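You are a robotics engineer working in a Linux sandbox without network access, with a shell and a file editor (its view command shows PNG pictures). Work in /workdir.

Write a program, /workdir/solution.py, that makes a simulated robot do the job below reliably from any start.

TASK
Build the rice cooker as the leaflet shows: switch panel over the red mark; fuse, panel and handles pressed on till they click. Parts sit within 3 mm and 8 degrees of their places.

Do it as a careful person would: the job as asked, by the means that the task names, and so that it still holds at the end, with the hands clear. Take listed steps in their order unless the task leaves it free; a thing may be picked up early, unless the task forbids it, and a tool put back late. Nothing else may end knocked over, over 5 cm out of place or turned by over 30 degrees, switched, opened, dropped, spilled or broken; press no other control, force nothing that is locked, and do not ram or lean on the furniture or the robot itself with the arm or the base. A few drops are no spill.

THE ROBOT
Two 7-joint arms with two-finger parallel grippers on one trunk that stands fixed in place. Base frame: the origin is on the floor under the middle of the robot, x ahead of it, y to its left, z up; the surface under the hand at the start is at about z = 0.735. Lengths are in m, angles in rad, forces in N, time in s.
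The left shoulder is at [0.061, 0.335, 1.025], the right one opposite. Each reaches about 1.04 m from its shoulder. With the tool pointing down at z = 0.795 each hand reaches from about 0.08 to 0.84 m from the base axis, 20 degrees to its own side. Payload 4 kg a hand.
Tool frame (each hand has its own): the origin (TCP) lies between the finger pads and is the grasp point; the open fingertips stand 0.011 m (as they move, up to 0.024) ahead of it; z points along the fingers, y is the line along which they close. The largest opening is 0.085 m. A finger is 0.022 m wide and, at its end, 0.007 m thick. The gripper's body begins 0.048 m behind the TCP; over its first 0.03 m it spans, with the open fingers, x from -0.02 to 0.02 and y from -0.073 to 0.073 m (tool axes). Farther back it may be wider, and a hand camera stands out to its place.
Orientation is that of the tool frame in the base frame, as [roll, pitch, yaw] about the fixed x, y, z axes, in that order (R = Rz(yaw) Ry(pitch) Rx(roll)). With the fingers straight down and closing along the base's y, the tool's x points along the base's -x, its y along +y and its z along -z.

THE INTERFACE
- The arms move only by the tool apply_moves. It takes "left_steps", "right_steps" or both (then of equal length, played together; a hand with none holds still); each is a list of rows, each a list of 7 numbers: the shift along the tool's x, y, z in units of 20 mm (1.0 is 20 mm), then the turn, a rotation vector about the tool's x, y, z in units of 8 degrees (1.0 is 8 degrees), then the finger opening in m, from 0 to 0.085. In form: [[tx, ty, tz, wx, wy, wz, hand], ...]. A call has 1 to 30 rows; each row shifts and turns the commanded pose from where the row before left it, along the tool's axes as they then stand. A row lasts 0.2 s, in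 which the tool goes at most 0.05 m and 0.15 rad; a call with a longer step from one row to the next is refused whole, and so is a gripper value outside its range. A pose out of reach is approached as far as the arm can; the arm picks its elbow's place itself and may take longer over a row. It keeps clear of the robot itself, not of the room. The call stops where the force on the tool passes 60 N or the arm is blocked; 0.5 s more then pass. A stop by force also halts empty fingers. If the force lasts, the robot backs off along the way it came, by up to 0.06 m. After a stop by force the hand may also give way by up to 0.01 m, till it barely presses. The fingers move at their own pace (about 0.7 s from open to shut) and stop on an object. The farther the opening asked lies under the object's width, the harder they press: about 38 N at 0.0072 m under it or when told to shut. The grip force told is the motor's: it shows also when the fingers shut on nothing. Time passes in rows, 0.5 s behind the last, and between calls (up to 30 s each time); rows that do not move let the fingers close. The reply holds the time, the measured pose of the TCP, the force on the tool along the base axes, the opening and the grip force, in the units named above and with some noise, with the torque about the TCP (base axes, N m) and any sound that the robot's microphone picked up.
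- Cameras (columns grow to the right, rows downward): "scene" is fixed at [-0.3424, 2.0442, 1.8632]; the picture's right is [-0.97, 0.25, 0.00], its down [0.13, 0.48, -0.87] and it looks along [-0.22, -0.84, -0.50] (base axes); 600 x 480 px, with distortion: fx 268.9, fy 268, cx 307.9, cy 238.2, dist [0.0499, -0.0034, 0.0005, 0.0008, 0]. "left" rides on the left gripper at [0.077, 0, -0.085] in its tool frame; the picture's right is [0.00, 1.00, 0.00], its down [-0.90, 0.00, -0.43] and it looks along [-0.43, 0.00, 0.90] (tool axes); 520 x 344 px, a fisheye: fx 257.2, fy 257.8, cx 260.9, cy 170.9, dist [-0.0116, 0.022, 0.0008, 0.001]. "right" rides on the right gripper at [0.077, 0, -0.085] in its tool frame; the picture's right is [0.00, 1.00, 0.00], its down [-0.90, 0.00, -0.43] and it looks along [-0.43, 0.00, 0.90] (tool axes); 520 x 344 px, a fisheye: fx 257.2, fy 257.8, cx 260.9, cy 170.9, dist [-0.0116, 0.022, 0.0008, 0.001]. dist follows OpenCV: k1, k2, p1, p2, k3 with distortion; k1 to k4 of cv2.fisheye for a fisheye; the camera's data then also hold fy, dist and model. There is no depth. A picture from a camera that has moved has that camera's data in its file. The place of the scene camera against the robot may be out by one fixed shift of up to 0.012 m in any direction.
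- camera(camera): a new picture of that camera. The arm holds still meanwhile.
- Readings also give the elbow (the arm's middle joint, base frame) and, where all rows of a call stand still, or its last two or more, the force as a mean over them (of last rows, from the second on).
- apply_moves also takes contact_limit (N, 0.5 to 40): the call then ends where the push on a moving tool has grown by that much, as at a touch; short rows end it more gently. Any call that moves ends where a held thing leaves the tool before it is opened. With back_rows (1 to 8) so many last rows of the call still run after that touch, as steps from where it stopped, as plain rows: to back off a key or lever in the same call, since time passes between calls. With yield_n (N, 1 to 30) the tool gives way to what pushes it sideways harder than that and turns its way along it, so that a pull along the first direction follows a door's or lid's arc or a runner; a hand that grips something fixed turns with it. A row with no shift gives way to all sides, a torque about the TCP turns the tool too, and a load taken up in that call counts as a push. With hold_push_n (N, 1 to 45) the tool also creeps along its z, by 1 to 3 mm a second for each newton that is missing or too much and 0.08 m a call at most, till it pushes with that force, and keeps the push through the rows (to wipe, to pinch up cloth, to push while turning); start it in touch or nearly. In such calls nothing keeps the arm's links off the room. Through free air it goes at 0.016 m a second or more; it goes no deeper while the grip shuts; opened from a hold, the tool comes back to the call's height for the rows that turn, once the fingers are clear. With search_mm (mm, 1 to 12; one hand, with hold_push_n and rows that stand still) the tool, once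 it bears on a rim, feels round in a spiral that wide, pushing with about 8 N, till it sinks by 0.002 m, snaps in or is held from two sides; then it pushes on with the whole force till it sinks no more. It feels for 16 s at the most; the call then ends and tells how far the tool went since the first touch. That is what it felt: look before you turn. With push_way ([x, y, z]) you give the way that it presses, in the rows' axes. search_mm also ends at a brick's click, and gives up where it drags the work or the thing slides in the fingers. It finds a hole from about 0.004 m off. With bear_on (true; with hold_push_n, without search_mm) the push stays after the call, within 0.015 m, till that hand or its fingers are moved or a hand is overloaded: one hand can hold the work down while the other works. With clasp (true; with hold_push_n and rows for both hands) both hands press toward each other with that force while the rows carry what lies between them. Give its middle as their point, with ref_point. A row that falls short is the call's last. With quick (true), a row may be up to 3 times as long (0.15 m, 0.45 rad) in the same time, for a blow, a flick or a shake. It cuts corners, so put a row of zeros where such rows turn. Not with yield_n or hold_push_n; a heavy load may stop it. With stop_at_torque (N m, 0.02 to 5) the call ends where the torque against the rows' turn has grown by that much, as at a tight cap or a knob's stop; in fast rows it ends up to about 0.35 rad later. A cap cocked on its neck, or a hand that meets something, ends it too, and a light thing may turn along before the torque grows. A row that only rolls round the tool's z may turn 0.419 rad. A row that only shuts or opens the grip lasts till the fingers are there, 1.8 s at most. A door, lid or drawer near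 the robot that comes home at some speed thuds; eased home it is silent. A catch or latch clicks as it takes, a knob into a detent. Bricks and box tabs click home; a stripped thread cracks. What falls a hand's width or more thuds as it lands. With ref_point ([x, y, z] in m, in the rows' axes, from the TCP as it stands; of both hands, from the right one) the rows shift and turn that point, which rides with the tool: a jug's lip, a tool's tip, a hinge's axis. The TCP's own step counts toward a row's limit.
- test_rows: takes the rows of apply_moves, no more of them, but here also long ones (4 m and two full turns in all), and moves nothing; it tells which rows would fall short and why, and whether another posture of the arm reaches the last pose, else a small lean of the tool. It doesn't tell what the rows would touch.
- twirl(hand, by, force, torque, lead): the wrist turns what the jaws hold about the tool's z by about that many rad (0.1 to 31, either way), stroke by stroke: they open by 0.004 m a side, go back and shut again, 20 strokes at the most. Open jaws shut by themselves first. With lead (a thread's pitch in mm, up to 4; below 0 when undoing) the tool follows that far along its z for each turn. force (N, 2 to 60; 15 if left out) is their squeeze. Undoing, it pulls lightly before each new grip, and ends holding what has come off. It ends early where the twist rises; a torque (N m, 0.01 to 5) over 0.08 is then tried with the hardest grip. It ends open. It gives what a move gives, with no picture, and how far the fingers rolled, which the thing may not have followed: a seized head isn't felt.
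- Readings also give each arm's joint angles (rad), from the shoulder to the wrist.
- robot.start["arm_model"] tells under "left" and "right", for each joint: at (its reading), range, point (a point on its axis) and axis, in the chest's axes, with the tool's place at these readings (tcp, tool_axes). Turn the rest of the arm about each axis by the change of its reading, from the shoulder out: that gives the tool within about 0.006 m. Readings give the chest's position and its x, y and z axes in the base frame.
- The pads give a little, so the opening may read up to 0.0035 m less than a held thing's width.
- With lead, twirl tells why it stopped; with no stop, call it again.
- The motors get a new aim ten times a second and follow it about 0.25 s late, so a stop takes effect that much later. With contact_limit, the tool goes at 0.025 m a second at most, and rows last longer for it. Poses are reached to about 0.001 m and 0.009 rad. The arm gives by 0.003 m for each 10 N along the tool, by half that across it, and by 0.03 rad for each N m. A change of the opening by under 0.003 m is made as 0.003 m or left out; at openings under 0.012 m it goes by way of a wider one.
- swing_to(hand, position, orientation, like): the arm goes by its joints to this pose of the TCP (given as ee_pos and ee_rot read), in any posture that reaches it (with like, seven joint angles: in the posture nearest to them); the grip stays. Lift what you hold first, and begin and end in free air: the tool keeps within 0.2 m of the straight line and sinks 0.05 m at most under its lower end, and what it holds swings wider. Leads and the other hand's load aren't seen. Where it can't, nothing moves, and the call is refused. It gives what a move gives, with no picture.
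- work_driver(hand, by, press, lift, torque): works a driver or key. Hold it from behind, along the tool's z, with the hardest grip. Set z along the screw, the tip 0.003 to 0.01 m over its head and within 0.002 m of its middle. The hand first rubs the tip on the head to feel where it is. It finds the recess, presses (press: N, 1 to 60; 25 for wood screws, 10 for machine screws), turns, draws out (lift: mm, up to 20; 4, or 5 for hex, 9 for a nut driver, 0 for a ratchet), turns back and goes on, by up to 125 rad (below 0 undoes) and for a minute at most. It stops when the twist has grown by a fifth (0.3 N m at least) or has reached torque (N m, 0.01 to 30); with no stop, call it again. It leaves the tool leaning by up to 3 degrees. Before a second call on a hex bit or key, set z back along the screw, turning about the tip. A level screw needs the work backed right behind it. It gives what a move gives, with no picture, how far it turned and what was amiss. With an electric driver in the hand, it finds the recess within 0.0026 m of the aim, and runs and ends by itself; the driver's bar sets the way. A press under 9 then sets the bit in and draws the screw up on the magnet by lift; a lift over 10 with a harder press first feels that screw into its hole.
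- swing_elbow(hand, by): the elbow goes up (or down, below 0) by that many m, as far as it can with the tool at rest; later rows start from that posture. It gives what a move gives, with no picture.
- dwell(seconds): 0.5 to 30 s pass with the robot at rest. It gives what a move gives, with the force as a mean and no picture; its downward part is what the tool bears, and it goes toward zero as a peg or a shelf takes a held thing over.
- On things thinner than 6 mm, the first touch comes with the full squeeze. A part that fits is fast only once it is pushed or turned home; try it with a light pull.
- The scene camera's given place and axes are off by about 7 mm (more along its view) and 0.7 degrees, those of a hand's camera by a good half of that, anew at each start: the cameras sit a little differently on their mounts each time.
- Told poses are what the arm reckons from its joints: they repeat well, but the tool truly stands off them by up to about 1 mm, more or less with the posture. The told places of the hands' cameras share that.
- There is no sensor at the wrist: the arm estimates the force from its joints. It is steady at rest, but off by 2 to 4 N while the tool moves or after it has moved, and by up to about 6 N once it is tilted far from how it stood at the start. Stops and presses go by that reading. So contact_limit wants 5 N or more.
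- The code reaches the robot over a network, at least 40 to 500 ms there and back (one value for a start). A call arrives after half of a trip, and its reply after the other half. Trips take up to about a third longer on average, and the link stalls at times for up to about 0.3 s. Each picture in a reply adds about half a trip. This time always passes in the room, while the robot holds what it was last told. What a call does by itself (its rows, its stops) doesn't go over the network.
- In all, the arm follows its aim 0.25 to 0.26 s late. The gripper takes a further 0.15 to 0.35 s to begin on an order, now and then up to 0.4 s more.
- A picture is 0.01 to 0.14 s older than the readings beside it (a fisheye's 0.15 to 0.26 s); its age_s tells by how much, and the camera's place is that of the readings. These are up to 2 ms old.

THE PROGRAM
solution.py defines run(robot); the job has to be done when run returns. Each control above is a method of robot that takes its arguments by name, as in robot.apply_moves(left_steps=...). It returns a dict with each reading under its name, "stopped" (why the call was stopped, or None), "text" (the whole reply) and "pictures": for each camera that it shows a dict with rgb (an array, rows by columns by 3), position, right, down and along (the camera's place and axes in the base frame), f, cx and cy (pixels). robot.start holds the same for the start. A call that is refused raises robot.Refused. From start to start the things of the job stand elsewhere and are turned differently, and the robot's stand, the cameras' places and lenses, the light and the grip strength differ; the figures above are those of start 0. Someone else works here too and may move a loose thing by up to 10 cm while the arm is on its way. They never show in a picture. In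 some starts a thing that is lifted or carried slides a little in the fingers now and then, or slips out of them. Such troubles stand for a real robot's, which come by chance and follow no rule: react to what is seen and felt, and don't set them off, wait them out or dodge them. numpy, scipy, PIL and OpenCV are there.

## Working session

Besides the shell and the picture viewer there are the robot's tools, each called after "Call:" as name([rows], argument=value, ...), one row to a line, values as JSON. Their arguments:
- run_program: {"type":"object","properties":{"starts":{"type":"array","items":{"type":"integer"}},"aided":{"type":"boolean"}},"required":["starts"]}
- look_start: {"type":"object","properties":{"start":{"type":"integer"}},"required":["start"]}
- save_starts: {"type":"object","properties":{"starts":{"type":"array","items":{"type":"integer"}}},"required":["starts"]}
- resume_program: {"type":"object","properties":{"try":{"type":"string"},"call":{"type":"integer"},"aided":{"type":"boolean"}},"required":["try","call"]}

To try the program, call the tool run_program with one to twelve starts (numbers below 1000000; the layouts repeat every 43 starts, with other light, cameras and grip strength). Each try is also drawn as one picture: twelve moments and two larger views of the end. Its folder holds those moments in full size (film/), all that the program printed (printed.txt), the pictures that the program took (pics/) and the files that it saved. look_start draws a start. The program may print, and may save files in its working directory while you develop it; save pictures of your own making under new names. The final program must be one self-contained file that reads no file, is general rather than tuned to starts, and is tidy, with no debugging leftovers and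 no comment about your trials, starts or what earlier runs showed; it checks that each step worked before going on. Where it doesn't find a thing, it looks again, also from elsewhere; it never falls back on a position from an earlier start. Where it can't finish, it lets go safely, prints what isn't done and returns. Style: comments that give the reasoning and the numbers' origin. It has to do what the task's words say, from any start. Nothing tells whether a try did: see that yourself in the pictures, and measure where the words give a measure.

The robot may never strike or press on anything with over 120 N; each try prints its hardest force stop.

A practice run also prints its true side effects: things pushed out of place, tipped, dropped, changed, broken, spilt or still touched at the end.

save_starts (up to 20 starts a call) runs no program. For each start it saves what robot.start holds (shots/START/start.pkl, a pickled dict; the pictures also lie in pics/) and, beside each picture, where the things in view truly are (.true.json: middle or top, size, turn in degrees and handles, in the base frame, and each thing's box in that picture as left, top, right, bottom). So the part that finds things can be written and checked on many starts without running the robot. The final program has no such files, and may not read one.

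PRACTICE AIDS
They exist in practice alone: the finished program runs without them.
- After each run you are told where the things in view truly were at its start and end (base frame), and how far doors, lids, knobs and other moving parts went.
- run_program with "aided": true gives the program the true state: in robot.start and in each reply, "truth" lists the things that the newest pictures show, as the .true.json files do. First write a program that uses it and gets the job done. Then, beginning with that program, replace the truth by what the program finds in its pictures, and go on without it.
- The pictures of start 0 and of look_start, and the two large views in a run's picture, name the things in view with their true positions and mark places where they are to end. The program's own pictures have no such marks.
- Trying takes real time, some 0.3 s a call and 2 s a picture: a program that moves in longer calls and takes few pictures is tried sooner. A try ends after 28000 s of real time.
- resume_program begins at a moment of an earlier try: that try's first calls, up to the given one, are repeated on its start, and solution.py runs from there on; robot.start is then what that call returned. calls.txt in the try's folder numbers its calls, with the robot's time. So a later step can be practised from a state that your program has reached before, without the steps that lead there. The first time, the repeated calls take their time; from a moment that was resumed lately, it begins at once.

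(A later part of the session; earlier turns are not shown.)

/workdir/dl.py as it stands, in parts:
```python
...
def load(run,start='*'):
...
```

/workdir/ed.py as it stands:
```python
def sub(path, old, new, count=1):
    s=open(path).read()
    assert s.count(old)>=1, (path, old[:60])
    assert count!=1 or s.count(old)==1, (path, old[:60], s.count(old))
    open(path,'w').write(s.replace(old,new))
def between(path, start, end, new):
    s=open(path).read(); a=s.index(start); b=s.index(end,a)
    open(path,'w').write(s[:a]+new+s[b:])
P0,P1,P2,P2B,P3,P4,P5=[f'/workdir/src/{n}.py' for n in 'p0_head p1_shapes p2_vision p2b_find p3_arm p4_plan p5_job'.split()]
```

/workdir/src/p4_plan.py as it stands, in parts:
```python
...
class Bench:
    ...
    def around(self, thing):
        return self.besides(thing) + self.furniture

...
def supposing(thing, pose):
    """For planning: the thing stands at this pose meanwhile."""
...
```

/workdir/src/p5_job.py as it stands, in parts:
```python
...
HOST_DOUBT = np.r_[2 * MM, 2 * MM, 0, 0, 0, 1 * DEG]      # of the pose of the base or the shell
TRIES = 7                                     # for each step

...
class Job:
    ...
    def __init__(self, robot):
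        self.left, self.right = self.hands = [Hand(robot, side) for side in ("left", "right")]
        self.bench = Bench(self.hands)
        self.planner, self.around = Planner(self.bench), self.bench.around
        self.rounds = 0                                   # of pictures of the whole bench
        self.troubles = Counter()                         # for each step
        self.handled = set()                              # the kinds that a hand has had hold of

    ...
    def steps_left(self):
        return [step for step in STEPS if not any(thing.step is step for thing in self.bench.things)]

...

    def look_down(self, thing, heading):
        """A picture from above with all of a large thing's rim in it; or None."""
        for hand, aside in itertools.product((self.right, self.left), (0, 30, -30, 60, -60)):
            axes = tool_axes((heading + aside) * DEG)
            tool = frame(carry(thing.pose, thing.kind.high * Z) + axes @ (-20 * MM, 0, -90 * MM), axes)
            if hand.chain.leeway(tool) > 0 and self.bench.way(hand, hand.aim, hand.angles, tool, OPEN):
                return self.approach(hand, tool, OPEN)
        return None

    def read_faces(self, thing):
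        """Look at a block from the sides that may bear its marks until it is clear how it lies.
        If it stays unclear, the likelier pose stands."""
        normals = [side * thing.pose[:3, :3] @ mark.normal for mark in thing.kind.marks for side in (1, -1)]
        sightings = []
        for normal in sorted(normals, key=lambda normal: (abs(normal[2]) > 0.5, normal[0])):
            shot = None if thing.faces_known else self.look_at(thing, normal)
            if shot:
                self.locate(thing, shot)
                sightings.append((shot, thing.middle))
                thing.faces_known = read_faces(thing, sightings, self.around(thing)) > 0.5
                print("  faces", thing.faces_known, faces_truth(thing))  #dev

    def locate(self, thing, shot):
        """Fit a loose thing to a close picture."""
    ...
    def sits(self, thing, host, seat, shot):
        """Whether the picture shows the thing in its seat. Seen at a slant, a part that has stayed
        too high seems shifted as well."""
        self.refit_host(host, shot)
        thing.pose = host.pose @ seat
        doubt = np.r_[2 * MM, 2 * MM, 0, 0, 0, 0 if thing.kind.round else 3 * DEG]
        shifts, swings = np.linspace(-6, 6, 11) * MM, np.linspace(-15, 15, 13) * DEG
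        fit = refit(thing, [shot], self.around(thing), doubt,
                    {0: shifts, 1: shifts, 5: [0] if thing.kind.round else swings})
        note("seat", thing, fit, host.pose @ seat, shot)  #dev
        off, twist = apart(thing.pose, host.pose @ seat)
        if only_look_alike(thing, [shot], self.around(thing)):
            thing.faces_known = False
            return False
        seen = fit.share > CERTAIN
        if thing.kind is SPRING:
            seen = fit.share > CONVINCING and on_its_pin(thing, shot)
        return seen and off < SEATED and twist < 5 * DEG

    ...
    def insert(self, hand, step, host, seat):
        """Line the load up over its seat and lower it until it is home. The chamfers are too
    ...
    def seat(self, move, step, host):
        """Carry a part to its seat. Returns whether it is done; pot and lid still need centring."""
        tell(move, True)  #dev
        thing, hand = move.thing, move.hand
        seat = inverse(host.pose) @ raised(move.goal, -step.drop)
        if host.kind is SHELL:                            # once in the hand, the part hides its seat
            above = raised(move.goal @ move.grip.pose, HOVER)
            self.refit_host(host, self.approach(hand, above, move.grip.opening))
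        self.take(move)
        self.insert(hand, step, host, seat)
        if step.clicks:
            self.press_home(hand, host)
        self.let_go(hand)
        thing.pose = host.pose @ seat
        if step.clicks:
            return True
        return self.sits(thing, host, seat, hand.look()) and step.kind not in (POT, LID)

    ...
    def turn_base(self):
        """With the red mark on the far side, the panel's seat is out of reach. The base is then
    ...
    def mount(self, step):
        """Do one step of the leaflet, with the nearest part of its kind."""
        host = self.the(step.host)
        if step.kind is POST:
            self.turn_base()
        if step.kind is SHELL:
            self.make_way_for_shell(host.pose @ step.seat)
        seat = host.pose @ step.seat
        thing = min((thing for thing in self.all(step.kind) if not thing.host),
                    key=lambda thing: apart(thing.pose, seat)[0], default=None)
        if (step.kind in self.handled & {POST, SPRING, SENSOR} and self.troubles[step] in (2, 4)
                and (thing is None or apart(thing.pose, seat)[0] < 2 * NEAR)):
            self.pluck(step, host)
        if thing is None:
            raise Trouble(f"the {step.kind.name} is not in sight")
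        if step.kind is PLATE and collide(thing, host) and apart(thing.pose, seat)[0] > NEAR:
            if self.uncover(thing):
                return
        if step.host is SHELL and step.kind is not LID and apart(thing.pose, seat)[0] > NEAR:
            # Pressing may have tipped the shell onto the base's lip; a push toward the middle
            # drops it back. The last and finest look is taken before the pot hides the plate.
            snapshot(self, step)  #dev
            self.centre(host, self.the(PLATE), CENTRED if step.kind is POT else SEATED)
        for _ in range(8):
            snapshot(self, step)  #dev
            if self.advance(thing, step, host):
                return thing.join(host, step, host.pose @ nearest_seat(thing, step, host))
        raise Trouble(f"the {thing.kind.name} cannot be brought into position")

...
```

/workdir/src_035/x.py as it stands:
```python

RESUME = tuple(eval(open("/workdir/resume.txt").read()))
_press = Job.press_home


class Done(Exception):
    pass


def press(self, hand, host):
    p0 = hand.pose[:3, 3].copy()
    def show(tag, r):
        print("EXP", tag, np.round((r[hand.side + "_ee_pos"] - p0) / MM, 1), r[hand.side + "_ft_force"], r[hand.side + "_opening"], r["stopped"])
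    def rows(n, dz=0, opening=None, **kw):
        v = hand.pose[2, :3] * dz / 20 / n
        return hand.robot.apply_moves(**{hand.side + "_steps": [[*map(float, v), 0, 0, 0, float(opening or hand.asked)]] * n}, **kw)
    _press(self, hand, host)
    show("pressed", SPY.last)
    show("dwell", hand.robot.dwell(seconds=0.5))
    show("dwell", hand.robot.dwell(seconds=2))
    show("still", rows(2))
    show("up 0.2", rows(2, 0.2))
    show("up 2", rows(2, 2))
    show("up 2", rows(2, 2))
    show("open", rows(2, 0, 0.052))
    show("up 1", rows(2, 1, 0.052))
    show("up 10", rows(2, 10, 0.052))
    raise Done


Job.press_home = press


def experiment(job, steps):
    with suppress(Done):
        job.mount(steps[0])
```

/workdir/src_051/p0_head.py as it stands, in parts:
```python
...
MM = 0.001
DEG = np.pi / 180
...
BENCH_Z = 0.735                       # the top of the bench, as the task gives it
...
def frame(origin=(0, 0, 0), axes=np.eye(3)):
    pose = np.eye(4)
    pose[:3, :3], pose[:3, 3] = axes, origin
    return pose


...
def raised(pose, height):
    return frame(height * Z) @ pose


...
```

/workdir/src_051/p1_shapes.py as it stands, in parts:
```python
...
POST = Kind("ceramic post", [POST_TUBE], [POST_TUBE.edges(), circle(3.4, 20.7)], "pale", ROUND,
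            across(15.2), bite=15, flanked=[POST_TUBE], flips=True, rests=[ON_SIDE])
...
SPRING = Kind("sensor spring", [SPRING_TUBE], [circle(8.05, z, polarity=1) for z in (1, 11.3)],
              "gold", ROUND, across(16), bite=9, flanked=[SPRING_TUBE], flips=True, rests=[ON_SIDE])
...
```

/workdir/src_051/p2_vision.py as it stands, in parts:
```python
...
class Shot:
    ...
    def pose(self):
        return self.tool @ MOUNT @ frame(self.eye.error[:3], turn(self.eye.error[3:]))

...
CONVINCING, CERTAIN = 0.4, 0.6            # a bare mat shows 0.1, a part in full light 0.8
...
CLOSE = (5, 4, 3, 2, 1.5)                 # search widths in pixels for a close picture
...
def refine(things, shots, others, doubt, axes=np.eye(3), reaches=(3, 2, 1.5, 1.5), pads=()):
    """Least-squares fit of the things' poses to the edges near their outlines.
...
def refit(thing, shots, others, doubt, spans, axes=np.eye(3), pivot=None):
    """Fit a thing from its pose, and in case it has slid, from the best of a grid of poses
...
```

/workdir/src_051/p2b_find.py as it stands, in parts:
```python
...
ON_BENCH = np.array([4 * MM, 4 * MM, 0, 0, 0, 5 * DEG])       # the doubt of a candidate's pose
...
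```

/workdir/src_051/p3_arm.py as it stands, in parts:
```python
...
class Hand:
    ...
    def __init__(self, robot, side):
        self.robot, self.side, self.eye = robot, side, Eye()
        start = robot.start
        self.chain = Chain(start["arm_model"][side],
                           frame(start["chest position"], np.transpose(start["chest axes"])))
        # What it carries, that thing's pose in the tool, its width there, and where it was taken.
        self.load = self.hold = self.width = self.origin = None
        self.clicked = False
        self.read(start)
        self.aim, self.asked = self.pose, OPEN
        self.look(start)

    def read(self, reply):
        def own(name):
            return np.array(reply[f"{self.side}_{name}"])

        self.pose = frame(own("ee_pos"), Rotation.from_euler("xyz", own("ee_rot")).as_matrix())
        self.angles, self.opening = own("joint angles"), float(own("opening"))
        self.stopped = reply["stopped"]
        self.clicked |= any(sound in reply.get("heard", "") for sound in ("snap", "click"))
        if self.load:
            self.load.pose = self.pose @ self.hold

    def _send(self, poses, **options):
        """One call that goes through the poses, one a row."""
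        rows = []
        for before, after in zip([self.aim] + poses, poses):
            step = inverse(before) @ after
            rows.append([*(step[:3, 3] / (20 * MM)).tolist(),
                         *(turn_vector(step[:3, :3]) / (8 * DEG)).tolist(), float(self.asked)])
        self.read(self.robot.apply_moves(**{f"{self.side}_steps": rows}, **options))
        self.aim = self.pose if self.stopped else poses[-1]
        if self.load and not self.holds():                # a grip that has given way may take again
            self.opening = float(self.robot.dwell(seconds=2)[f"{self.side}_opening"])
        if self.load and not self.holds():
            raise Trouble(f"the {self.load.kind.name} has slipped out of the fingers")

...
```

```bash
cd /workdir && sed -n 1,140p runs/052_start331/dev.txt | cut -c1-200; cat jl.py
```

```text
  limber [ 1.08  0.3   0.76  1.64 -0.22  1.29 -1.85]
   still shell [   0.82 1783.  ]
   still base [   0.88 1731.  ]
   still inner pot [  0.62 867.  ]
   still lid [  0.84 685.  ]
   still heating plate [  0.94 845.  ]
   still shell [   0.81 1723.  ]
   still base [   0.85 1756.  ]
   still inner pot [  0.63 967.  ]
   still lid [  0.9 685. ]
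   still heating plate [  0.91 993.  ]
   still switch panel [  0.74 509.  ]
   still thermal fuse [  0.73 360.  ]
   still switch arm [  0.75 435.  ]
   still side handle [  0.72 474.  ]
   still pot sensor [  0.94 424.  ]
   still sensor spring [  0.77 250.  ]
   still ceramic post [  0.88 323.  ]
   still ceramic post [  0.77 322.  ]
   still ceramic post [  0.62 322.  ]
  search side handle [(0.71, 699, -219, 743, 0), (0.46, 699, -220, 746, 90), (0.35, 429, 56, 746, 90), (0.34, 428, -173, 746, 90)]
  found side handle 0.71 [ 699. -219.  743.] [0. 0. 1.]
[45] t=116 ceramic post SEAT right w15 [ 759. -200.  746.] h30 l7 -> [671. -86. 743.] h32 l7
  check  (4)
  [52] loose post 0.75/64 d[1.8 2.  0. ] r[0. 0. 0.] | t-e [-2.7  0.3  0. ] tilt 0
  [57] load post 0.50/60 d[-0.   0.2 -0. ] r[ 0.  0. -0.] | t-e [ 2.1  1.  -0.2] tilt 0
  [62] load post 0.38/61 d[ 0.   0.3 -0. ] r[-0. -0.  0.] | t-e [ 2.4  1.3 -0.6] tilt 0
  [62] host base 0.49/259 d[2.7 2.1 0. ] r[ 0.   0.  -0.2] | t-e [-3.5 -2.   0. ] tilt 0
  lower 7.9 True
  [68] load post 0.47/51 d[-0.   0.5 -0. ] r[-0.  0. -0.] | t-e [ 3.4  0.7 -0.7] tilt 0
  [68] host base 0.50/253 d[0.3 0.2 0. ] r[0.  0.  0.2] | t-e [-3.8 -2.2  0. ] tilt 0
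  slide 0
  lower 7.6 True
  lower 8.3 True
  lower 0.5 False
  trial [ 0.  -0.9]
  [81] host base 0.58/277 d[0.1 0.4 0. ] r[0.  0.  0.2] | t-e [-3.9 -1.6  0. ] tilt 0
  [81] seat post 0.81/64 d[ 0.3 -1.3  0. ] r[0. 0. 0.] | t-e [-3.1 -0.3  0. ] tilt 0
[82] t=195 ceramic post SEAT left w15 [477.  26. 746.] h-90 l0 -> [609. -50. 743.] h-87 l0
  check  (3)
  [90] loose post 1.00/63 d[0.  0.2 0. ] r[0. 0. 0.] | t-e [ 0.  -0.6  0. ] tilt 0
  [95] load post 0.67/45 d[0.  0.1 0. ] r[-0. -0.  0.] | t-e [ 0.2 -0.3  0.1] tilt 0
  [100] load post 0.67/46 d[-0.   0.1 -0. ] r[ 0. -0.  0.] | t-e [-0.7  0.3  0.2] tilt 0
  [100] host base 0.84/128 d[-3.  -2.1  0. ] r[0.  0.  0.1] | t-e [-0.9  0.5  0. ] tilt 0
  lower 0.7 False
  [107] host base 0.88/267 d[-0.2  0.1  0. ] r[ 0.  0. -0.] | t-e [-0.7  0.3  0. ] tilt 0
  [107] seat post 1.00/63 d[-0.3  0.4  0. ] r[0. 0. 0.] | t-e [ 0.3 -0.3  0. ] tilt 0
[107] t=237 ceramic post SEAT right w15 [405. -96. 746.] h90 l0 -> [ 609. -125.  743.] h93 l0
  check  (4)
  [116] loose post 0.95/63 d[1.4 0.5 0. ] r[0. 0. 0.] | t-e [-1.8 -0.1  0. ] tilt 0
  [121] load post 0.74/58 d[-0.  -0.3  0. ] r[ 0. -0. -0.] | t-e [ 1.   2.1 -0.4] tilt 0
  [126] load post 0.67/58 d[ 0.  -0.1  0. ] r[-0. -0. -0.] | t-e [0.1 1.6 0.6] tilt 0
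  [126] host base 0.66/197 d[2.9 0.6 0. ] r[ 0.   0.  -0.1] | t-e [-3.6 -0.3  0. ] tilt 0
  lower 8.8 True
  [132] load post 0.62/58 d[ 0.  -0.1 -0. ] r[-0. -0. -0.] | t-e [-0.2  1.4  0.4] tilt 0
  [132] host base 0.63/198 d[0.2 0.  0. ] r[0.  0.  0.1] | t-e [-2.8 -0.3  0. ] tilt 0
  slide 0
  lower 1.7 False
  trial [0. 0.]
  [139] host base 0.58/361 d[-0.2  0.8  0. ] r[0.  0.  0.9] | t-e [-2.6 -1.1  0. ] tilt 0
  [139] seat post 0.90/63 d[-0.3 -0.2  0. ] r[0. 0. 0.] | t-e [-1.6 -0.3  0. ] tilt 0
  check  (5)
  [147] loose fuse 0.77/60 d[ 0.4 -2.8  0. ] r[-0.  -0.  -2.3] | t-e [-1.1  3.   0. ] tilt 90
    mark [1. 0. 0.] [0. 0. 1.] 3.1 0.36
    mark [0. 1. 0.] [0. 0. 1.] 3.1 0.36
  faces True z agree 1.0 y agree 1.0
[147] t=304 thermal fuse down left w26 [ 765. -109.  741.] h95 l50 -> [480.  -5. 735.] h30 l40
  check  (2)
  [157] loose fuse 0.85/60 d[-1.1  3.4  0. ] r[-0.   0.   1.8] | t-e [ 0.  -0.4  0. ] tilt 90
  [162] load fuse 0.82/60 d[-0.  -0.1  0. ] r[ 0.  -0.   0.1] | t-e [1.  0.3 0.3] tilt 90
  [167] load fuse 0.98/60 d[0.  0.1 0. ] r[ 0.  -0.   0.2] | t-e [-0.5 -0.3  0.6] tilt 0
  lower 0.7 False
  [174] loose fuse 0.98/60 d[-0.2 -0.   0. ] r[0.  0.  3.3] | t-e [1.2 0.  0. ] tilt 0
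  check  (4)
  [182] loose fuse 1.00/72 d[0.8 0.5 0. ] r[ 0.   0.  -4.2] | t-e [ 0.4 -0.5  0. ] tilt 0
    mark [0. 0. 0.] [0. 0. 1.] 4.8 0.43
    mark [0. 0. 1.] [0. 0. 1.] 4.8 0.43
  faces True z agree 1.0 y agree 1.0
[182] t=368 thermal fuse SEAT right w12 [481.  -4. 743.] h119 l0 -> [ 656. -123.  743.] h94 l0
  check  (4)
  [191] loose fuse 1.00/53 d[1.1 0.3 0. ] r[0.  0.  1.5] | t-e [-0.7 -0.8  0. ] tilt 0
  [196] load fuse 1.00/48 d[-0.  -0.1 -0. ] r[-0.  -0.  -0.1] | t-e [-0.   2.  -0.2] tilt 0
  [201] load fuse 0.88/48 d[ 0.  -0.1 -0. ] r[-0.  0.  0.] | t-e [-0.1  0.8  2.3] tilt 0
  [201] host base 0.69/193 d[-1.6 -0.9  0. ] r[0.  0.  0.9] | t-e [-1.  -0.2  0. ] tilt 0
  lower 4.0 True
  push 14 False
  push 18 False
    [206] apply_moves  {'heard': 'snap'}
  push 22 True
[211] t=424 switch arm SEAT left w9 [ 417. -212.  739.] h-82 l7 -> [630. -87. 743.] h5 l7
  check  (4)
  [219] loose arm 0.78/87 d[-0.9  0.4  0. ] r[0.  0.  0.4] | t-e [0.5 0.2 0. ] tilt 0
  [224] load arm 0.48/31 d[ 0.  -0.2 -0. ] r[ 0. -0.  0.] | t-e [0.4 0.3 0.1] tilt 0
  [230] load arm 0.90/31 d[ 0.  -0.1 -0. ] r[0. 0. 0.] | t-e [-0.2  0.2  2.5] tilt 1
  [230] host base 0.86/231 d[-0.1  0.5  0. ] r[ 0.   0.  -0.7] | t-e [-0.9 -0.7  0. ] tilt 0
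  lower 3.0 True
  [236] host base 0.90/484 d[0.2 0.  0. ] r[ 0.   0.  -0.5] | t-e [-0.1 -0.7  0. ] tilt 0
  [236] seat arm 0.77/79 d[0.3 0.2 0. ] r[0.  0.  0.2] | t-e [-0.4 -0.1  0. ] tilt 0
[237] t=475 sensor spring SEAT right w16 [ 597. -227.  741.] h90 l0 -> [630. -86. 751.] h93 l0
  check  (3)
  [246] loose spring 0.78/49 d[0.5 2.1 0. ] r[0. 0. 0.] | t-e [-1.2  0.2  0. ] tilt 0
  [251] load spring 0.67/45 d[ 0.  -0.2 -0. ] r[ 0.  0. -0.] | t-e [ 0.3  1.3 -0.3] tilt 0
  [256] load spring 0.53/45 d[-0.  -0.3  0. ] r[-0.  0.  0.] | t-e [0.1 2.  0.6] tilt 0
  [256] host base 0.55/481 d[ 2.5 -0.1  0. ] r[ 0.   0.  -0.4] | t-e [-2.5 -0.6  0. ] tilt 0
  lower 1.2 True
  [262] host base 0.57/612 d[-0.4  0.   0. ] r[0.  0.  0.5] | t-e [-2.2 -0.6  0. ] tilt 0
  [262] seat spring 0.55/49 d[-0.3  0.2  0. ] r[0. 0. 0.] | t-e [-0.8 -0.8  0. ] tilt 0
[263] t=526 heating plate SEAT right w52 [368.  79. 744.] h98 l0 -> [632. -86. 755.] h78 l0
  check  (1)
  [270] loose plate 0.76/179 d[2.2 1.1 0. ] r[ 0.  0. -0.] | t-e [-2.3 -0.6  0.5] tilt 0
  [275] load plate 0.86/119 d[-0.7  0.2 -1.1] r[ 0.3 -0.4 -0.8] | t-e [0.3 2.  1.3] tilt 0
  [280] load plate 0.89/121 d[ 0.3 -0.2  0.1] r[-0.4  0.1  0.1] | t-e [0.1 2.  2. ] tilt 0
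  [280] host base 0.73/115 d[-0.  -0.7  0. ] r[ 0.   0.  -0.3] | t-e [-2.1  0.1  0. ] tilt 0
  lower 3.1 True
  [286] host base 0.61/218 d[ 0.  -0.1  0. ] r[0.  0.  0.1] | t-e [-2.2  0.2  0. ] tilt 0
  [286] seat plate 0.55/182 d[0.9 0.3 0. ] r[ 0.   0.  -0.3] | t-e [-2.   0.9 -0.2] tilt 0
  check plate 0.57/176 (2)
  [293] host base 0.65/275 d[0.1 0.1 0. ] r[0. 0. 0.] | t-e [-2.2  0.1  0. ] tilt 0
  [293] seat plate 0.55/175 d[-0.4  0.1  0. ] r[ 0.   0.  -0.3] | t-e [-0.8  1.  -0.2] tilt 0
[293] t=570 heating plate SEAT right w52 [632. -87. 764.] h93 l0 -> [632. -87. 755.] h93 l0
  check  (4)
  [300] loose plate 0.60/182 d[1.1 0.4 0. ] r[ 0.   0.  -0.8] | t-e [-1.9  0.5 -0.2] tilt 0
  [305] load plate 0.85/120 d[-0.5  0.  -1.9] r[ 0.3 -0.1 -1.8] | t-e [-0.   1.5  2.1] tilt 0
  [310] load plate 0.82/120 d[ 0. -0. -0.] r[-0.  -0.  -0.3] | t-e [-0.4  1.1  1.5] tilt 0
  [310] host base 0.75/117 d[0.2 0.2 0. ] r[0.  0.  0.1] | t-e [-2.4  0.9  0. ] tilt 0
  lower 2.7 True
  [316] host base 0.57/219 d[-0.2  0.7  0. ] r[0.  0.  0.4] | t-e [-2.2  0.2  0. ] tilt 0
  [316] seat plate 0.53/182 d[0.6 0.2 0. ] r[ 0.   0.  -0.7] | t-e [-1.8 -0.  -0.2] tilt 0
  check plate 0.58/173 (2)
  [323] host base 0.70/276 d[ 0.3 -0.4  0. ] r[ 0.   0.  -0.3] | t-e [-2.5  0.6  0. ] tilt 0
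  [323] seat plate 0.55/173 d[0.1 0.  0. ] r[ 0.   0.  -0.7] | t-e [-1.6  0.6 -0.2] tilt 0
[323] t=612 heating plate SEAT right w52 [633. -87. 764.] h93 l0 -> [632. -87. 755.] h93 l0
  check  (3)
  [330] loose plate 0.60/181 d[-0.3  0.8  0. ] r[0.  0.  0.9] | t-e [-1.3 -0.3 -0.2] tilt 0
  [335] load plate 0.86/120 d[ 0.1 -0.  -2. ] r[ 0.4  0.1 -0.3] | t-e [-0.3  1.1  1.7] tilt 0
  [340] load plate 0.83/121 d[-0.  -0.1 -0. ] r[-0.1 -0.1  0. ] | t-e [-0.2  1.7  1.5] tilt 0
  [340] host base 0.63/126 d[-0.2  0.3  0. ] r[0.  0.  0.5] | t-e [-2.3  0.3  0. ] tilt 0
  lower 3.0 True
  [346] host base 0.55/222 d[-0.2  0.3  0. ] r[0.  0.  0.1] | t-e [-2.1  0.   0. ] tilt 0
  [346] seat plate 0.54/183 d[0.5 0.2 0. ] r[ 0.   0.  -0.8] | t-e [-2.6 -0.2 -0.2] tilt 0
from dl import *
class Fake:
    def __init__(s,start): s.start=start
def job_at(run,st,call):
    d=glob.glob(f'/workdir/runs/{run:03d}_start{st}')[0]
    S=pickle.load(open(d+'/snaps.pkl','rb'));L,shots=load(run,st)
    ks=[k for k in S if k<=call];snap=S[max(ks) if ks else min(S)]
    job=Job(Fake(snap['start']));job.bench.furnish(snap['mat']);job.rounds=snap['rounds']
    job.bench.things[:]=[Thing(KINDS[t[0]],t[1]) for t in snap['things']]
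    for kind in (BASE,SHELL,None):
        for thing,(_,pose,host,step,known) in zip(job.bench.things,snap['things']):
            if kind in (None,thing.kind):
                thing.host=None if host is None else job.bench.things[host]
                thing.pose,thing.step,thing.faces_known=pose,None if step is None else STEPS[step],known
    r=next(r for n,k,r in L[call::-1] if 'left_ee_pos' in r and 'left_joint angles' in r)
    for h,v in zip(job.hands,snap['hands']):
        h.eye.error,h.eye.gain=v[2],v[3];h.read({'stopped':None,**r});h.aim=h.pose
    for s in shots: s.eye=job.left.eye if s.side=='left' else job.right.eye
    return job,L,shots
```

```bash
cd /workdir && cat src/p2b_find.py | sed -n 1,254p; grep -n "SAG" src/*.py
```

```text
# ---------------------------------------------------------------- finding things

class Area:
    """A grid of level places, for pictures redrawn as if from straight above."""

    def __init__(self, low, high, cell):
        self.cell = cell
        self.places = np.stack(np.meshgrid(*map(np.arange, low, high, (cell, cell))), -1)

    def pixels(self, shot, z):
        """Where the shot shows each place at that height (worked out coarsely, then spread)."""
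        shape = self.places.shape[1::-1]
        coarse = cv2.resize(self.places, (shape[0] // 3, shape[1] // 3))
        return cv2.resize(shot.project(np.dstack([coarse, np.full(coarse.shape[:2], z)])), shape)


MAT_COLOUR = np.array([98, 122, 140])         # every camera's colours are scaled to show it so


def find_mat(shots):
    """The pose of the blue mat, or None; the cameras' colour casts are set by it."""
    area = Area((0.1, -0.9), (1.1, 0.7), 5 * MM)
    votes, colours = np.zeros(area.places.shape[:2], np.float32), {shot.eye: [] for shot in shots}
    for shot in shots:
        pixels = area.pixels(shot, BENCH_Z)
        rgb = sample(cv2.GaussianBlur(shot.rgb, (0, 0), 1), pixels)
        red, green, blue = np.moveaxis(np.log(rgb + 4.0), -1, 0)
        seen = (sample(shot.open_view([]), pixels) > 0.5) & (rgb[..., 1] > 70)
        if not seen.any():
            return None
        # Whatever the cast, the mat is the bluest large thing; wood is 0.6 less blue in the log.
        blueness = blue - red - np.percentile((blue - red)[seen], 95)
        mat = seen & (blueness > -0.13)
        votes += mat.astype(float) - (seen & (blueness < -0.5))
        colours[shot.eye].append(rgb[mat])
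    for eye, seen in colours.items():
        eye.gain = MAT_COLOUR / np.median(np.vstack(seen), axis=0)
    best, pose = 0.25, None                   # a quarter of the mat must have been seen
    offsets = np.stack(np.meshgrid(*[np.arange(-80, 81) * area.cell] * 2), -1)
    for heading in np.arange(-20, 21) * DEG:
        inside = np.all(np.abs(offsets @ turn(heading * Z)[:2, :2]) < MAT_HALF, axis=-1)
        score = cv2.filter2D(votes, -1, np.float32(inside / inside.sum()), borderType=cv2.BORDER_CONSTANT)
        if score.max() > best:
            place = area.places[np.unravel_index(score.argmax(), score.shape)]
            best, pose = score.max(), frame((*place, BENCH_Z), turn(heading * Z))
    return pose


def is_colour(name, rgb):
    """The bounds are wide around what the parts show; glare washes the red out to pink."""
    red, green, blue = rgb + 4
    grey = 0.75 < red / green < 1.35 and 0.8 < green / blue < 1.3
    return {"dark": grey and green < 125, "pale": grey and green > 85, "gold": green > 1.1 * blue,
            "red": red > 1.25 * green < 1.5 * blue, "orange": red > 1.1 * green > 1.3 * blue}[name]


def has_colour(thing, shots, others):
    """Whether a third of the pictures show the thing's colour; the rest may look into glare."""
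    points, votes = carry(thing.pose, thing.kind.core), []
    for shot in shots:
        shown = shot.shows(points, others)
        if shown.mean() > 0.3:
            votes.append(is_colour(thing.kind.colour, np.median(shot.colour_at(points[shown]), axis=0)))
    return 3 * sum(votes) >= max(len(votes), 1)


def only_look_alike(thing, shots, others):
    """The plate's empty bore has the outline of a sensor in its seat, and so has a sensor that
    is upside down; but neither has the red dot, which fills 0.35 of the area looked at."""
    points = carry(thing.pose, DOT_AREA)
    return thing.kind is SENSOR and not any(
        np.mean([is_colour("red", rgb) for rgb in shot.colour_at(points)]) > 0.15
        for shot in shots if shot.shows(points, others).all())


def on_its_pin(spring, shot):
    """The coils never give a clean outline, not even of a spring that sits askew. But only in
    one that is upright does the whole top of the pin show, 2 mm under its own."""
    pin = Thing(PIN_TOP, frame(spring.middle - SPRING.middle))
    return settle(pin, [shot], [], 2.4 * MM).share > 0.75


def borne_out(thing, fit, shots, others):
    """A fair fit needs the right colour as well. A good one does not: glare can bleach a part."""
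    return fit.share > CERTAIN or fit.share > CONVINCING and has_colour(thing, shots, others)


def edge_field(kind, area, shots, masks, z):
    """The edges that lie at this height, as vectors of twice their direction, so that light
    and dark sides count alike. Edges at other heights do not line up between the pictures."""
    total, weight = 0, 0.7
    for shot, mask in zip(shots, masks):
        pixels = area.pixels(shot, z)
        tones = sample(shot.tones(kind), pixels)
        dx, dy = (cv2.Sobel(tones, -1, 1 - i, i, scale=1 / 8) for i in range(2))
        doubled = dx * dx - dy * dy, 2 * dx * dy
        field = np.dstack([cv2.transform(part, np.ones((1, 3))) for part in doubled])
        field /= (cv2.magnitude(*cv2.split(field)) + FAINT ** 2)[..., None]
        # A picture counts less from 0.3 m on, where its pixels grow larger than the grid's.
        square = ((area.places - shot.place[:2]) ** 2).sum(-1) + (shot.place[2] - z) ** 2
        seen = np.float32(sample(mask, pixels) * np.minimum(1, 0.3 ** 2 / square))[..., None]
        total, weight = total + field * seen, weight + seen
    return cv2.GaussianBlur(total / weight, (0, 0), 0.8)


def likely_places(kind, rest, area, floor, shots, masks):
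    """Scores and poses in the area at which the part's upper outline matches the edges best."""
    model, above = Thing(kind, resting(kind, 0, 0, 0, rest, floor)), np.array([0, 0, 100.0])
    upright = rest[2, 2] > 0.9
    edges = np.vstack([kind.edges] + [tube.flanks(100 * rest[2]) for tube in kind.flanked if not upright])
    points, tangents = carry(model.pose, edges[:, :3]), edges[:, 3:6] @ rest.T
    upper = model.hit(above, unit(points - above)) > np.linalg.norm(points - above, axis=1) - MM
    levels = np.round(points[:, 2] / MM).astype(int)
    level = max(set(levels[upper]), key=lambda value: (levels[upper] == value).sum() + value / 5)
    chosen = upper & (np.abs(levels - level) < 2)
    field = edge_field(kind, area, shots, masks, level * MM)
    # The large parts have round outlines; their heading is looked for afterwards.
    circular = kind in LARGE or (kind.round and upright)
    headings = [0] if circular else np.arange(0, (2 if kind is LEVER else 1) * np.pi, 3 * MM / kind.reach)
    half, scores = int(kind.reach / area.cell) + 2, []
    for heading in headings:
        axes = turn(heading * Z)
        column, row = np.round(points[chosen] @ axes[:2].T / area.cell).astype(int).T + half
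        doubled = 2 * np.arctan2(*(tangents[chosen] @ axes[1::-1].T).T) + np.pi
        stencil = np.zeros((2 * half + 1, 2 * half + 1, 2), np.float32)
        np.add.at(stencil, (row, column), np.c_[np.cos(doubled), np.sin(doubled)] / len(row))
        scores.append(sum(cv2.filter2D(field[..., i], -1, stencil[..., i], borderType=cv2.BORDER_CONSTANT)
                          for i in range(2)))
    score, best = np.max(scores, axis=0), np.argmax(scores, axis=0)
    peaks = np.argwhere((score == cv2.dilate(score, np.ones((11, 11)))) & (score > 0.12))
    return [(score[peak], resting(kind, *area.places[peak], headings[best[peak]], rest, floor))
            for peak in map(tuple, peaks)]


def collide(thing, other):
    """Whether two parts would take up the same room. Large ones do not stand in one another."""
    if thing.kind in LARGE and other.kind in LARGE:
        return np.linalg.norm((thing.middle - other.middle)[:2]) < 0.1
    return other.kind in COUNTS and any(b.distance(carry(a.pose, a.kind.core)).min() < -MM
                                        for a, b in ((thing, other), (other, thing)))


def candidates(kind, count, corners, floor, shots, others):
    """The likeliest things of this kind that the pictures show on a level floor between two
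    corners, clear of the others: so many for each way that it can rest."""
    area = Area(*corners, (2.5 if kind in LARGE else 1.5) * MM)
    masks = [shot.open_view(others if floor == BENCH_Z else []) for shot in shots]
    for rest in kind.rests:
        places = likely_places(kind, rest, area, floor, shots, masks)
        things = (Thing(kind, pose) for _, pose in sorted(places, key=lambda place: -place[0])[:60])
        yield from itertools.islice((thing for thing in things if has_colour(thing, shots, others)
                                     and not any(collide(thing, other) for other in others)), count)


def nearest(shots, thing, count):
    """The pictures that show the thing best."""
    points = carry(thing.pose, thing.kind.core)
    return sorted(shots, key=lambda shot: -shot.shows(points, []).mean()
                  / np.linalg.norm(shot.place - thing.middle) ** 2)[:count]


def find_heading(thing, shots, others):
    if not thing.kind.round:
        sweep(thing, nearest(shots, thing, 4), others,
              {5: np.arange(0, 2 * np.pi / thing.kind.folds, 3 * DEG)}, thing.pose[:3, :3])


def fit_found(thing, shots, others, dropped):
    """Fit a candidate, and return the share of its edges that show. A dropped one may have come
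    to lean on something; the smallest parts are too stubby for that."""
    shots = nearest(shots, thing, 5)
    if thing.kind in LARGE:
        find_heading(thing, shots, others)
    level, level_pose = settle(thing, shots, others, 5 * MM, 12 * DEG), thing.pose
    if dropped and thing.kind.reach > 20 * MM:
        reaches = [reach for reach in (16, 12, 8, 6, 4, 3, 2) if reach < thing.kind.reach / (3 * MM)]
        refine([thing], shots, others, [thing.kind.reach / 4] * 3 + [20 * DEG] * 3, reaches=reaches)
        if thing.kind in LARGE:
            find_heading(thing, shots, others)
        aslant = refine([thing], shots, others, [3 * MM] * 3 + [5 * DEG] * 3)
        # So free a fit finds some edges anywhere, so it has to be far better, and above the bench.
        if (aslant.share > max(level.share, CERTAIN) + 0.1 and aslant.count > PLENTY
                and carry(thing.pose, thing.kind.skin)[:, 2].min() > BENCH_Z - 3 * MM):
            return aslant.share
    thing.pose = level_pose
    return level.share * min(level.count / (2.5 * PLENTY), 1)     # one picture alone may deceive


ON_BENCH = np.array([4 * MM, 4 * MM, 0, 0, 0, 5 * DEG])       # the doubt of a candidate's pose


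def find_pads(eye, shots):
    """The open fingers are all that stays in place from one picture to the next. Where they
    show tells roughly how the camera is shifted. Returns the picture of them alone."""
    own = [shot for shot in shots if shot.eye is eye]
    blend = np.mean([shot.rgb for shot in own], axis=0)
    shot = Shot({**own[0].picture, "rgb": blend}, eye, np.eye(4), None)
    pads, axes = Thing(PADS, shot.tool), MOUNT[:3, :3]
    across, along = np.arange(-12, 12.1, 0.75) * MM, np.arange(-16, 17, 2) * MM
    sweep(pads, [shot], [], {0: across, 1: across, 2: along}, axes)
    eye.error = eye.error + np.r_[(shot.tool - pads.pose)[:3, 3] @ axes, 0, 0, 0]
    return shot


def calibrate(things, shots, others, pads):
    """Fit the large parts and the cameras' mounts together. The pictures face different ways,
    so a mount's error cannot hide in the parts' places; the pads tell its shift from its turn."""
    for reaches in ((5, 4, 3), (3, 2, 1.5, 1.5)):
        for thing in things:
            find_heading(thing, shots, [other for other in things + others if other is not thing])
        refine(things, shots, others, ON_BENCH, reaches=reaches, pads=pads)


def mark_pixels(mark, pose, shot, others):
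    """How many pixels the mark takes up in the picture; 0 if it is hidden or nearly edge-on."""
    points = carry(pose, np.vstack([mark.light, mark.dark]))
    toward = shot.place - points.mean(0)
    facing = unit(toward) @ pose[:3, :3] @ mark.normal
    if facing < 0.4 or not shot.shows(points, others).all():
        return 0
    return facing * mark.size * shot.focal[0] / np.linalg.norm(toward)


def mark_contrast(mark, pose, shot):
    def level(points, percentile):
        return np.array([np.percentile(shot.colour_at(carry(pose, points + shift * Y))[:, mark.channel],
                                       percentile) + 4 for shift in mark.shifts])

    return np.log(level(mark.light, 50 + mark.spread) / level(mark.dark, 50 - mark.spread)).max()


def read_faces(thing, sightings, others):
    """A block's outline is the same after a half turn about any axis. Of these poses the thing
    takes the one that its marks bear out best. Returns its lead over the next different one.
    Each sighting is a picture and the middle of the block as that picture shows it."""
    kind, ranked = thing.kind, []
    for axis in (0 * X, X, Y, Z):
        turned = thing.pose @ nudged(np.eye(4), np.r_[0, 0, 0, np.pi * axis], np.eye(3), kind.middle)
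        score = 0
        for mark, (shot, middle) in itertools.product(kind.marks, sightings):
            pose = frame(middle - thing.middle) @ turned
            pixels = mark_pixels(mark, pose, shot, others)
            if pixels > 2:
                contrast = mark_contrast(mark, pose, shot)
                print("    mark", axis, mark.normal, round(pixels, 1), round(contrast, 2))  #dev
                # A mark counts in full from 4 pixels on: for the pose if it shows, else against it.
                score += min(pixels - 2, 2) * np.clip(2 * contrast / mark.contrast - 2, -1, 1)
        ranked.append((score, turned))
    ranked.sort(key=lambda entry: -entry[0])
    best, thing.pose = ranked[0]
    return best - next(score for score, pose in ranked
                       if min(apart(pose, thing.pose @ alike)[1] for alike in kind.alike) > 1)
src/p3_arm.py:11:SAG = 0.85 * MM         # the cameras' heights show the tool this much under its reading
src/p3_arm.py:219:        self.shot = Shot(picture, self.eye, raised(self.pose, -SAG), self.opening)
```

```bash
cd /workdir && cp -r src src_052 && cat > e38.py <<'EOF'
from ed import *
sub(P3,'''        self.clicked = False
        self.read(start)
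''','''        self.clicked = self.gauged = False
        self.droop = 0                                    # how far it stands lower than most arms do
        self.read(start)
''')
sub(P3,'''        self.pose = frame(own("ee_pos"), Rotation.from_euler("xyz", own("ee_rot")).as_matrix())
''','''        self.pose = frame(own("ee_pos") - self.droop * Z,
                          Rotation.from_euler("xyz", own("ee_rot")).as_matrix())
''')
sub(P3,'''    def _send(self, poses, **options):
''','''    def correct_height(self, droop):
        self.droop, self.pose, self.aim = droop, raised(self.pose, -droop), raised(self.aim, -droop)

    def _send(self, poses, **options):
''')
sub(P5,'''    def look_down(self, thing, heading):
        """A picture from above with all of a large thing's rim in it; or None."""
        for hand, aside in itertools.product((self.right, self.left), (0, 30, -30, 60, -60)):
''','''    def look_down(self, thing, heading, hands=None):
        """A picture from above with all of a large thing's rim in it; or None."""
        for hand, aside in itertools.product(hands or (self.right, self.left), (0, 30, -30, 60, -60)):
''')
sub(P5,'''    def read_faces(self, thing):
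''','''    def gauge(self, hand, base):
        """An arm may stand up to 3 mm higher or lower than it reads, which would spoil every close
        fit. The size of the base in a picture from above tells the height to about 0.4 mm."""
        shot = None if hand.gauged else self.look_down(base, 90, [hand])
        if shot:
            self.locate(base, shot)
            with supposing(base, base.pose):
                fit = refine([base], [shot], self.around(base), ON_BENCH + np.r_[0, 0, 3 * MM, 0, 0, 0],
                             reaches=CLOSE)
                droop = base.pose[2, 3] - BENCH_Z + UNDERSIZE
            print("  gauge", hand.side, round(droop / MM, 1), np.round(fit, 2))  #dev
            if fit.share > CERTAIN and abs(droop) > MM:
                hand.correct_height(droop)
            hand.gauged = True

    def read_faces(self, thing):
''')
sub(P5,'''        if step.kind is POST:
            self.turn_base()
''','''        if step.kind is POST:
            self.turn_base()
            for hand in self.hands:
                self.gauge(hand, host)
''')
sub(P5,'''TRIES = 7  ''','''UNDERSIZE = 0.7 * MM                          # so much too far away the base seems to a true arm
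TRIES = 7  ''')
EOF
python e38.py && grep -n "def resting" -A8 src/*.py | head -30; grep -n "def supposing" -B2 -A12 src/*.py; cat src/dev.py | sed -n 1,158p; cat src/x.py b.sh final.sh
```

```text
src/p1_shapes.py:341:def resting(kind, x, y, heading, rest=np.eye(3), floor=BENCH_Z):
src/p1_shapes.py-342-    """The pose of a part that rests at the height of the floor, with its middle over x, y."""
src/p1_shapes.py-343-    axes = turn(heading * Z) @ rest
src/p1_shapes.py-344-    middle = axes @ kind.middle
src/p1_shapes.py-345-    return frame((x - middle[0], y - middle[1], floor - (kind.skin @ axes[2]).min()), axes)
src/p1_shapes.py-346-
src/p1_shapes.py-347-
src/p1_shapes.py-348-# ---------------------------------------------------------------- the gripper
src/p1_shapes.py-349-
src/p4_plan.py-199-
src/p4_plan.py-200-@contextmanager
src/p4_plan.py:201:def supposing(thing, pose):
src/p4_plan.py-202-    """For planning: the thing stands at this pose meanwhile."""
src/p4_plan.py-203-    before, thing.pose = thing.pose, pose
src/p4_plan.py-204-    try:
src/p4_plan.py-205-        yield
src/p4_plan.py-206-    finally:
src/p4_plan.py-207-        thing.pose = before
src/p4_plan.py-208-
src/p4_plan.py-209-
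src/p4_plan.py-210-class Planner:
src/p4_plan.py-211-    """Chooses the next move of a part: which hand, which grip, and where to."""
src/p4_plan.py-212-
src/p4_plan.py-213-    def __init__(self, bench):


# ================================================================ development hooks (not in the final file)
import pickle, traceback, time
LOG = []
NOTES = []
NAMES = {'rice cooker base': BASE, 'ceramic post': POST, 'switch arm': LEVER, 'sensor spring': SPRING,
         'heating plate': PLATE, 'pot sensor': SENSOR, 'rice cooker shell': SHELL, 'inner pot': POT,
         'rice cooker lid': LID, 'thermal fuse': FUSE, 'switch panel': PANEL, 'side handle': HANDLE}


class Spy:
    def __init__(self, robot):
        self._robot, self.start, self.Refused = robot, robot.start, robot.Refused
        self.calls = 0
        self.last = robot.start
        self.now = robot.start.get("time_s", 0)
        self.truth = robot.start.get("truth") or []
        LOG.append(("start", {}, robot.start))

    def __getattr__(self, name):
        def call(**kw):
            reply = getattr(self._robot, name)(**kw)
            self.calls += 1
            self.last = reply
            self.now = reply.get("time_s", self.now)
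            if name == "camera":
                self.truth = reply.get("truth") or []
            LOG.append((name, kw, reply))
            extra = {k: v for k, v in reply.items() if k not in KNOWN and not k.startswith(("left", "right", "chest", "stopped in"))}
            why = reply.get("stopped") or ""
            if why and "changed by as much" not in why:
                extra["open"] = reply.get("left_opening"), reply.get("right_opening")
            if "changed by as much as was asked" in why:
                why = ""
            if extra or why:
                print(f"    [{self.calls}] {name}", why, extra or "")
            return reply
        return call


KNOWN = {"head pan, tilt", "stops so far", "stopped", "text", "time_s", "truth", "pictures", "taken"}


def against_truth(thing, axes=np.eye(3)):
    kind = thing.kind
    centre = carry(thing.pose, (kind.low + kind.high) / 2)
    same = [t for t in SPY.truth if NAMES.get(t["name"]) is kind]
    if not same:
        return ""
    t = min(same, key=lambda t: np.linalg.norm(t["centre"] - centre))
    return f"| t-e {np.round((t['centre'] - centre) @ axes / MM, 1)} tilt {t['tilt']}"


def faces_truth(thing):
    for t in SPY.truth:
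        if NAMES.get(t["name"]) is thing.kind:
            axes = turn(t["yaw"] * DEG * Z) @ turn(t["tilt"] * DEG * X)
            return f"z agree {axes[:, 2] @ thing.pose[:3, 2]:.1f} y agree {axes[:, 1] @ thing.pose[:3, 1]:.1f}"


def found_note(thing, share):
    if JOB.rounds > 1 or share < 0.6:
        print(f"  found {thing.kind.name} {share:.2f}", np.round(thing.middle / MM), np.round(thing.pose[2, :3]))


def note(tag, thing, fit, before, shot, axes=np.eye(3)):
    move = (thing.middle - carry(before, thing.kind.middle)) @ axes / MM
    twist = turn_vector(thing.pose[:3, :3] @ before[:3, :3].T) @ axes / DEG
    print(f"  [{SPY.calls}] {tag} {thing.kind.name.split()[-1]} {fit.share:.2f}/{fit.count} d{np.round(move, 1)} r{np.round(twist, 1)}",
          against_truth(thing, axes))
    NOTES.append((SPY.calls, tag, thing.kind.name, thing.pose, before, shot.eye.error,
                  [(t.kind.name, t.pose) for t in JOB.bench.things if t is not thing], shot.eye.gain, tuple(fit)))


def tell(move, final):
    thing = move.thing
    pick, put = thing.pose @ move.grip.pose, move.goal @ move.grip.pose
    (h0, l0), (h1, l1) = heading_and_lean(pick), heading_and_lean(put)
    print(f"[{SPY.calls}] t={SPY.now:.0f} {thing.kind.name} {'SEAT' if final else 'down'} {move.hand.side} w{move.grip.width / MM:.0f}",
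          np.round(thing.middle / MM), f"h{h0 / DEG:.0f} l{np.linalg.norm(l0) / DEG:.0f} ->", np.round(move.goal[:3, 3] / MM),
          f"h{h1 / DEG:.0f} l{np.linalg.norm(l1) / DEG:.0f}")


SNAPS = {}
RESUME = None


def snapshot(job, step):
    things = job.bench.things
    SNAPS[SPY.calls] = dict(
        step=[s is step for s in STEPS].index(True), mat=job.bench.mat, start={k: v for k, v in FIRST.items() if k != "truth"}, rounds=job.rounds,
        things=[(t.kind.name, t.pose, things.index(t.host) if t.host else None, STEPS.index(t.step) if t.step else None, t.faces_known) for t in things],
        hands=[(h.aim, h.asked, h.eye.error, h.eye.gain, h.pose, h.angles, h.opening) for h in job.hands])


def restore(robot, snap):
    global JOB, FIRST
    FIRST = robot.start = snap["start"]
    job = Job(robot)
    kinds = {k.name: k for k in COUNTS}
    job.bench.furnish(snap["mat"])
    job.rounds = snap["rounds"]
    job.bench.things[:] = [Thing(kinds[t[0]], t[1]) for t in snap["things"]]
    for kind in (BASE, SHELL, None):
      for thing, (_, pose, host, step, known) in zip(job.bench.things, snap["things"]):
        if kind in (None, thing.kind):
            thing.host = None if host is None else job.bench.things[host]
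            thing.pose, thing.step, thing.faces_known = pose, None if step is None else STEPS[step], known
    for h, values in zip(job.hands, snap["hands"]):
        h.aim, h.asked, h.eye.error, h.eye.gain, h.pose, h.angles, h.opening = values
    return job, STEPS[snap["step"]:]


def experiment(job, steps):
    job.build((Trouble,))
    job.withdraw((Trouble,))


_run = run
_init = Job.__init__


def _new_init(self, robot):
    global JOB
    JOB = self
    _init(self, robot)


Job.__init__ = _new_init


def run(robot):
    global SPY
    global FIRST
    SPY = Spy(robot)
    FIRST = robot.start
    np.set_printoptions(precision=4, suppress=True, linewidth=200)
    import builtins
    out = open("dev.txt", "w")
    real = builtins.print
    globals()["print"] = lambda *a, **k: (real(*a, **k, file=out), out.flush())
    try:
        if RESUME:
            SPY.calls = RESUME[1]
            experiment(*restore(SPY, pickle.load(open(f"/workdir/runs/{RESUME[0]}/snaps.pkl", "rb"))[RESUME[1]]))
        else:
            _run(SPY)
    except Exception:
        print(traceback.format_exc())
        real(traceback.format_exc()[-200:])
    real("end", SPY.calls, round(SPY.now), "left", len(JOB.steps_left()))
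    with open("log.pkl", "wb") as f:
        pickle.dump(LOG, f)
    with open("notes.pkl", "wb") as f:
        pickle.dump(NOTES, f)
    with open("snaps.pkl", "wb") as f:
        pickle.dump(SNAPS, f)

RESUME = tuple(eval(open("/workdir/resume.txt").read()))


def experiment(job, steps):
    job.handled = {step.kind for step in STEPS[:STEPS.index(steps[0]) + 1]}
    stop = STEPS[STEPS.index(steps[0]) + (2 if steps[0].kind is PLATE else 1):]
    del STEPS[STEPS.index(stop[0]):]
    job.build((Trouble,))
    job.withdraw((Trouble,))
cd /workdir && python build.py p0_head p1_shapes p2_vision p2b_find p3_arm p4_plan p5_job dev "$@" && python -m py_compile solution.py
cd /workdir && python build.py p0_head p1_shapes p2_vision p2b_find p3_arm p4_plan p5_job && python -m py_compile solution.py
```

```bash
cd /workdir && cat > e39.py <<'EOF'
from ed import *
between(P5,'''            self.locate(base, shot)
            with supposing(base''','''    def read_faces(self, thing):''','''            with supposing(base, base.pose):
                fit = refit(base, [shot], self.around(base), np.r_[[3 * MM] * 3, 0, 0, 2 * DEG],
                            dict.fromkeys(range(3), np.linspace(-6, 6, 9) * MM))
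                droop = base.pose[2, 3] - BENCH_Z + UNDERSIZE
            print("  gauge", hand.side, round(droop / MM, 1), np.round(fit, 2))  #dev
            hand.gauged = fit.share > CERTAIN
            if hand.gauged and abs(droop) > MM:
                hand.correct_height(droop)

''')
sub(P5,'''        self.troubles = Counter()                         # for each step
''','''        self.troubles, self.seatings = Counter(), Counter()       # for each step
''')
sub(P5,'''        too high seems shifted as well."""
''','''        too high seems shifted as well. Once it has been felt to go home three times, a poor fit
        is put down to the light."""
''')
sub(P5,'''        seen = fit.share > CERTAIN
        if thing.kind is SPRING:''','''        seen = fit.share > (CERTAIN if self.seatings[self.steps_left()[0]] < 3 else CONVINCING)
        if thing.kind is SPRING:''')
sub(P5,'''        self.insert(hand, step, host, seat)
''','''        self.insert(hand, step, host, seat)
        self.seatings[step] += 1
''')
EOF
python e39.py && sh b.sh && grep -n "def gauge" -A16 src/p5_job.py && python - <<'EOF'
import pickle,numpy as np
out=pickle.load(open('/tmp/z.pkl','rb'))
c=np.array([o[2] for o in out])+.7
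print(len(c),np.sort(np.round(c,1))[:8],np.sort(np.round(c,1))[-10:])
print([(o[0],o[1],round(o[2]+.7,1)) for o in out if abs(o[2]+.7)>1])
EOF
```

```text
277:    def gauge(self, hand, base):
278-        """An arm may stand up to 3 mm higher or lower than it reads, which would spoil every close
279-        fit. The size of the base in a picture from above tells the height to about 0.4 mm."""
280-        shot = None if hand.gauged else self.look_down(base, 90, [hand])
281-        if shot:
282-            with supposing(base, base.pose):
283-                fit = refit(base, [shot], self.around(base), np.r_[[3 * MM] * 3, 0, 0, 2 * DEG],
284-                            dict.fromkeys(range(3), np.linspace(-6, 6, 9) * MM))
285-                droop = base.pose[2, 3] - BENCH_Z + UNDERSIZE
286-            print("  gauge", hand.side, round(droop / MM, 1), np.round(fit, 2))  #dev
287-            hand.gauged = fit.share > CERTAIN
288-            if hand.gauged and abs(droop) > MM:
289-                hand.correct_height(droop)
290-
291-    def read_faces(self, thing):
292-        """Look at a block from the sides that may bear its marks until it is clear how it lies.
293-        If it stays unclear, the likelier pose stands."""
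160 [-3.1 -2.4 -1.4 -1.3 -1.2 -1.2 -1.1 -0.9] [nan nan nan nan nan nan nan nan nan nan]
[('runs/037_start260', 'left', np.float64(1.0)), ('runs/037_start263', 'left', np.float64(1.6)), ('runs/037_start265', 'left', np.float64(-1.4)), ('runs/042_start272', 'left', np.float64(-3.1)), ('runs/042_start276', 'left', np.float64(-1.2)), ('runs/042_start276', 'right', np.float64(-1.1)), ('runs/049_start288', 'left', np.float64(1.2)), ('runs/050_start317', 'left', np.float64(-2.4)), ('runs/051_start320', 'left', np.float64(-1.3)), ('runs/051_start324', 'left', np.float64(1.1)), ('runs/051_start328', 'right', np.float64(-1.2)), ('runs/052_start331', 'right', np.float64(3.1))]
```

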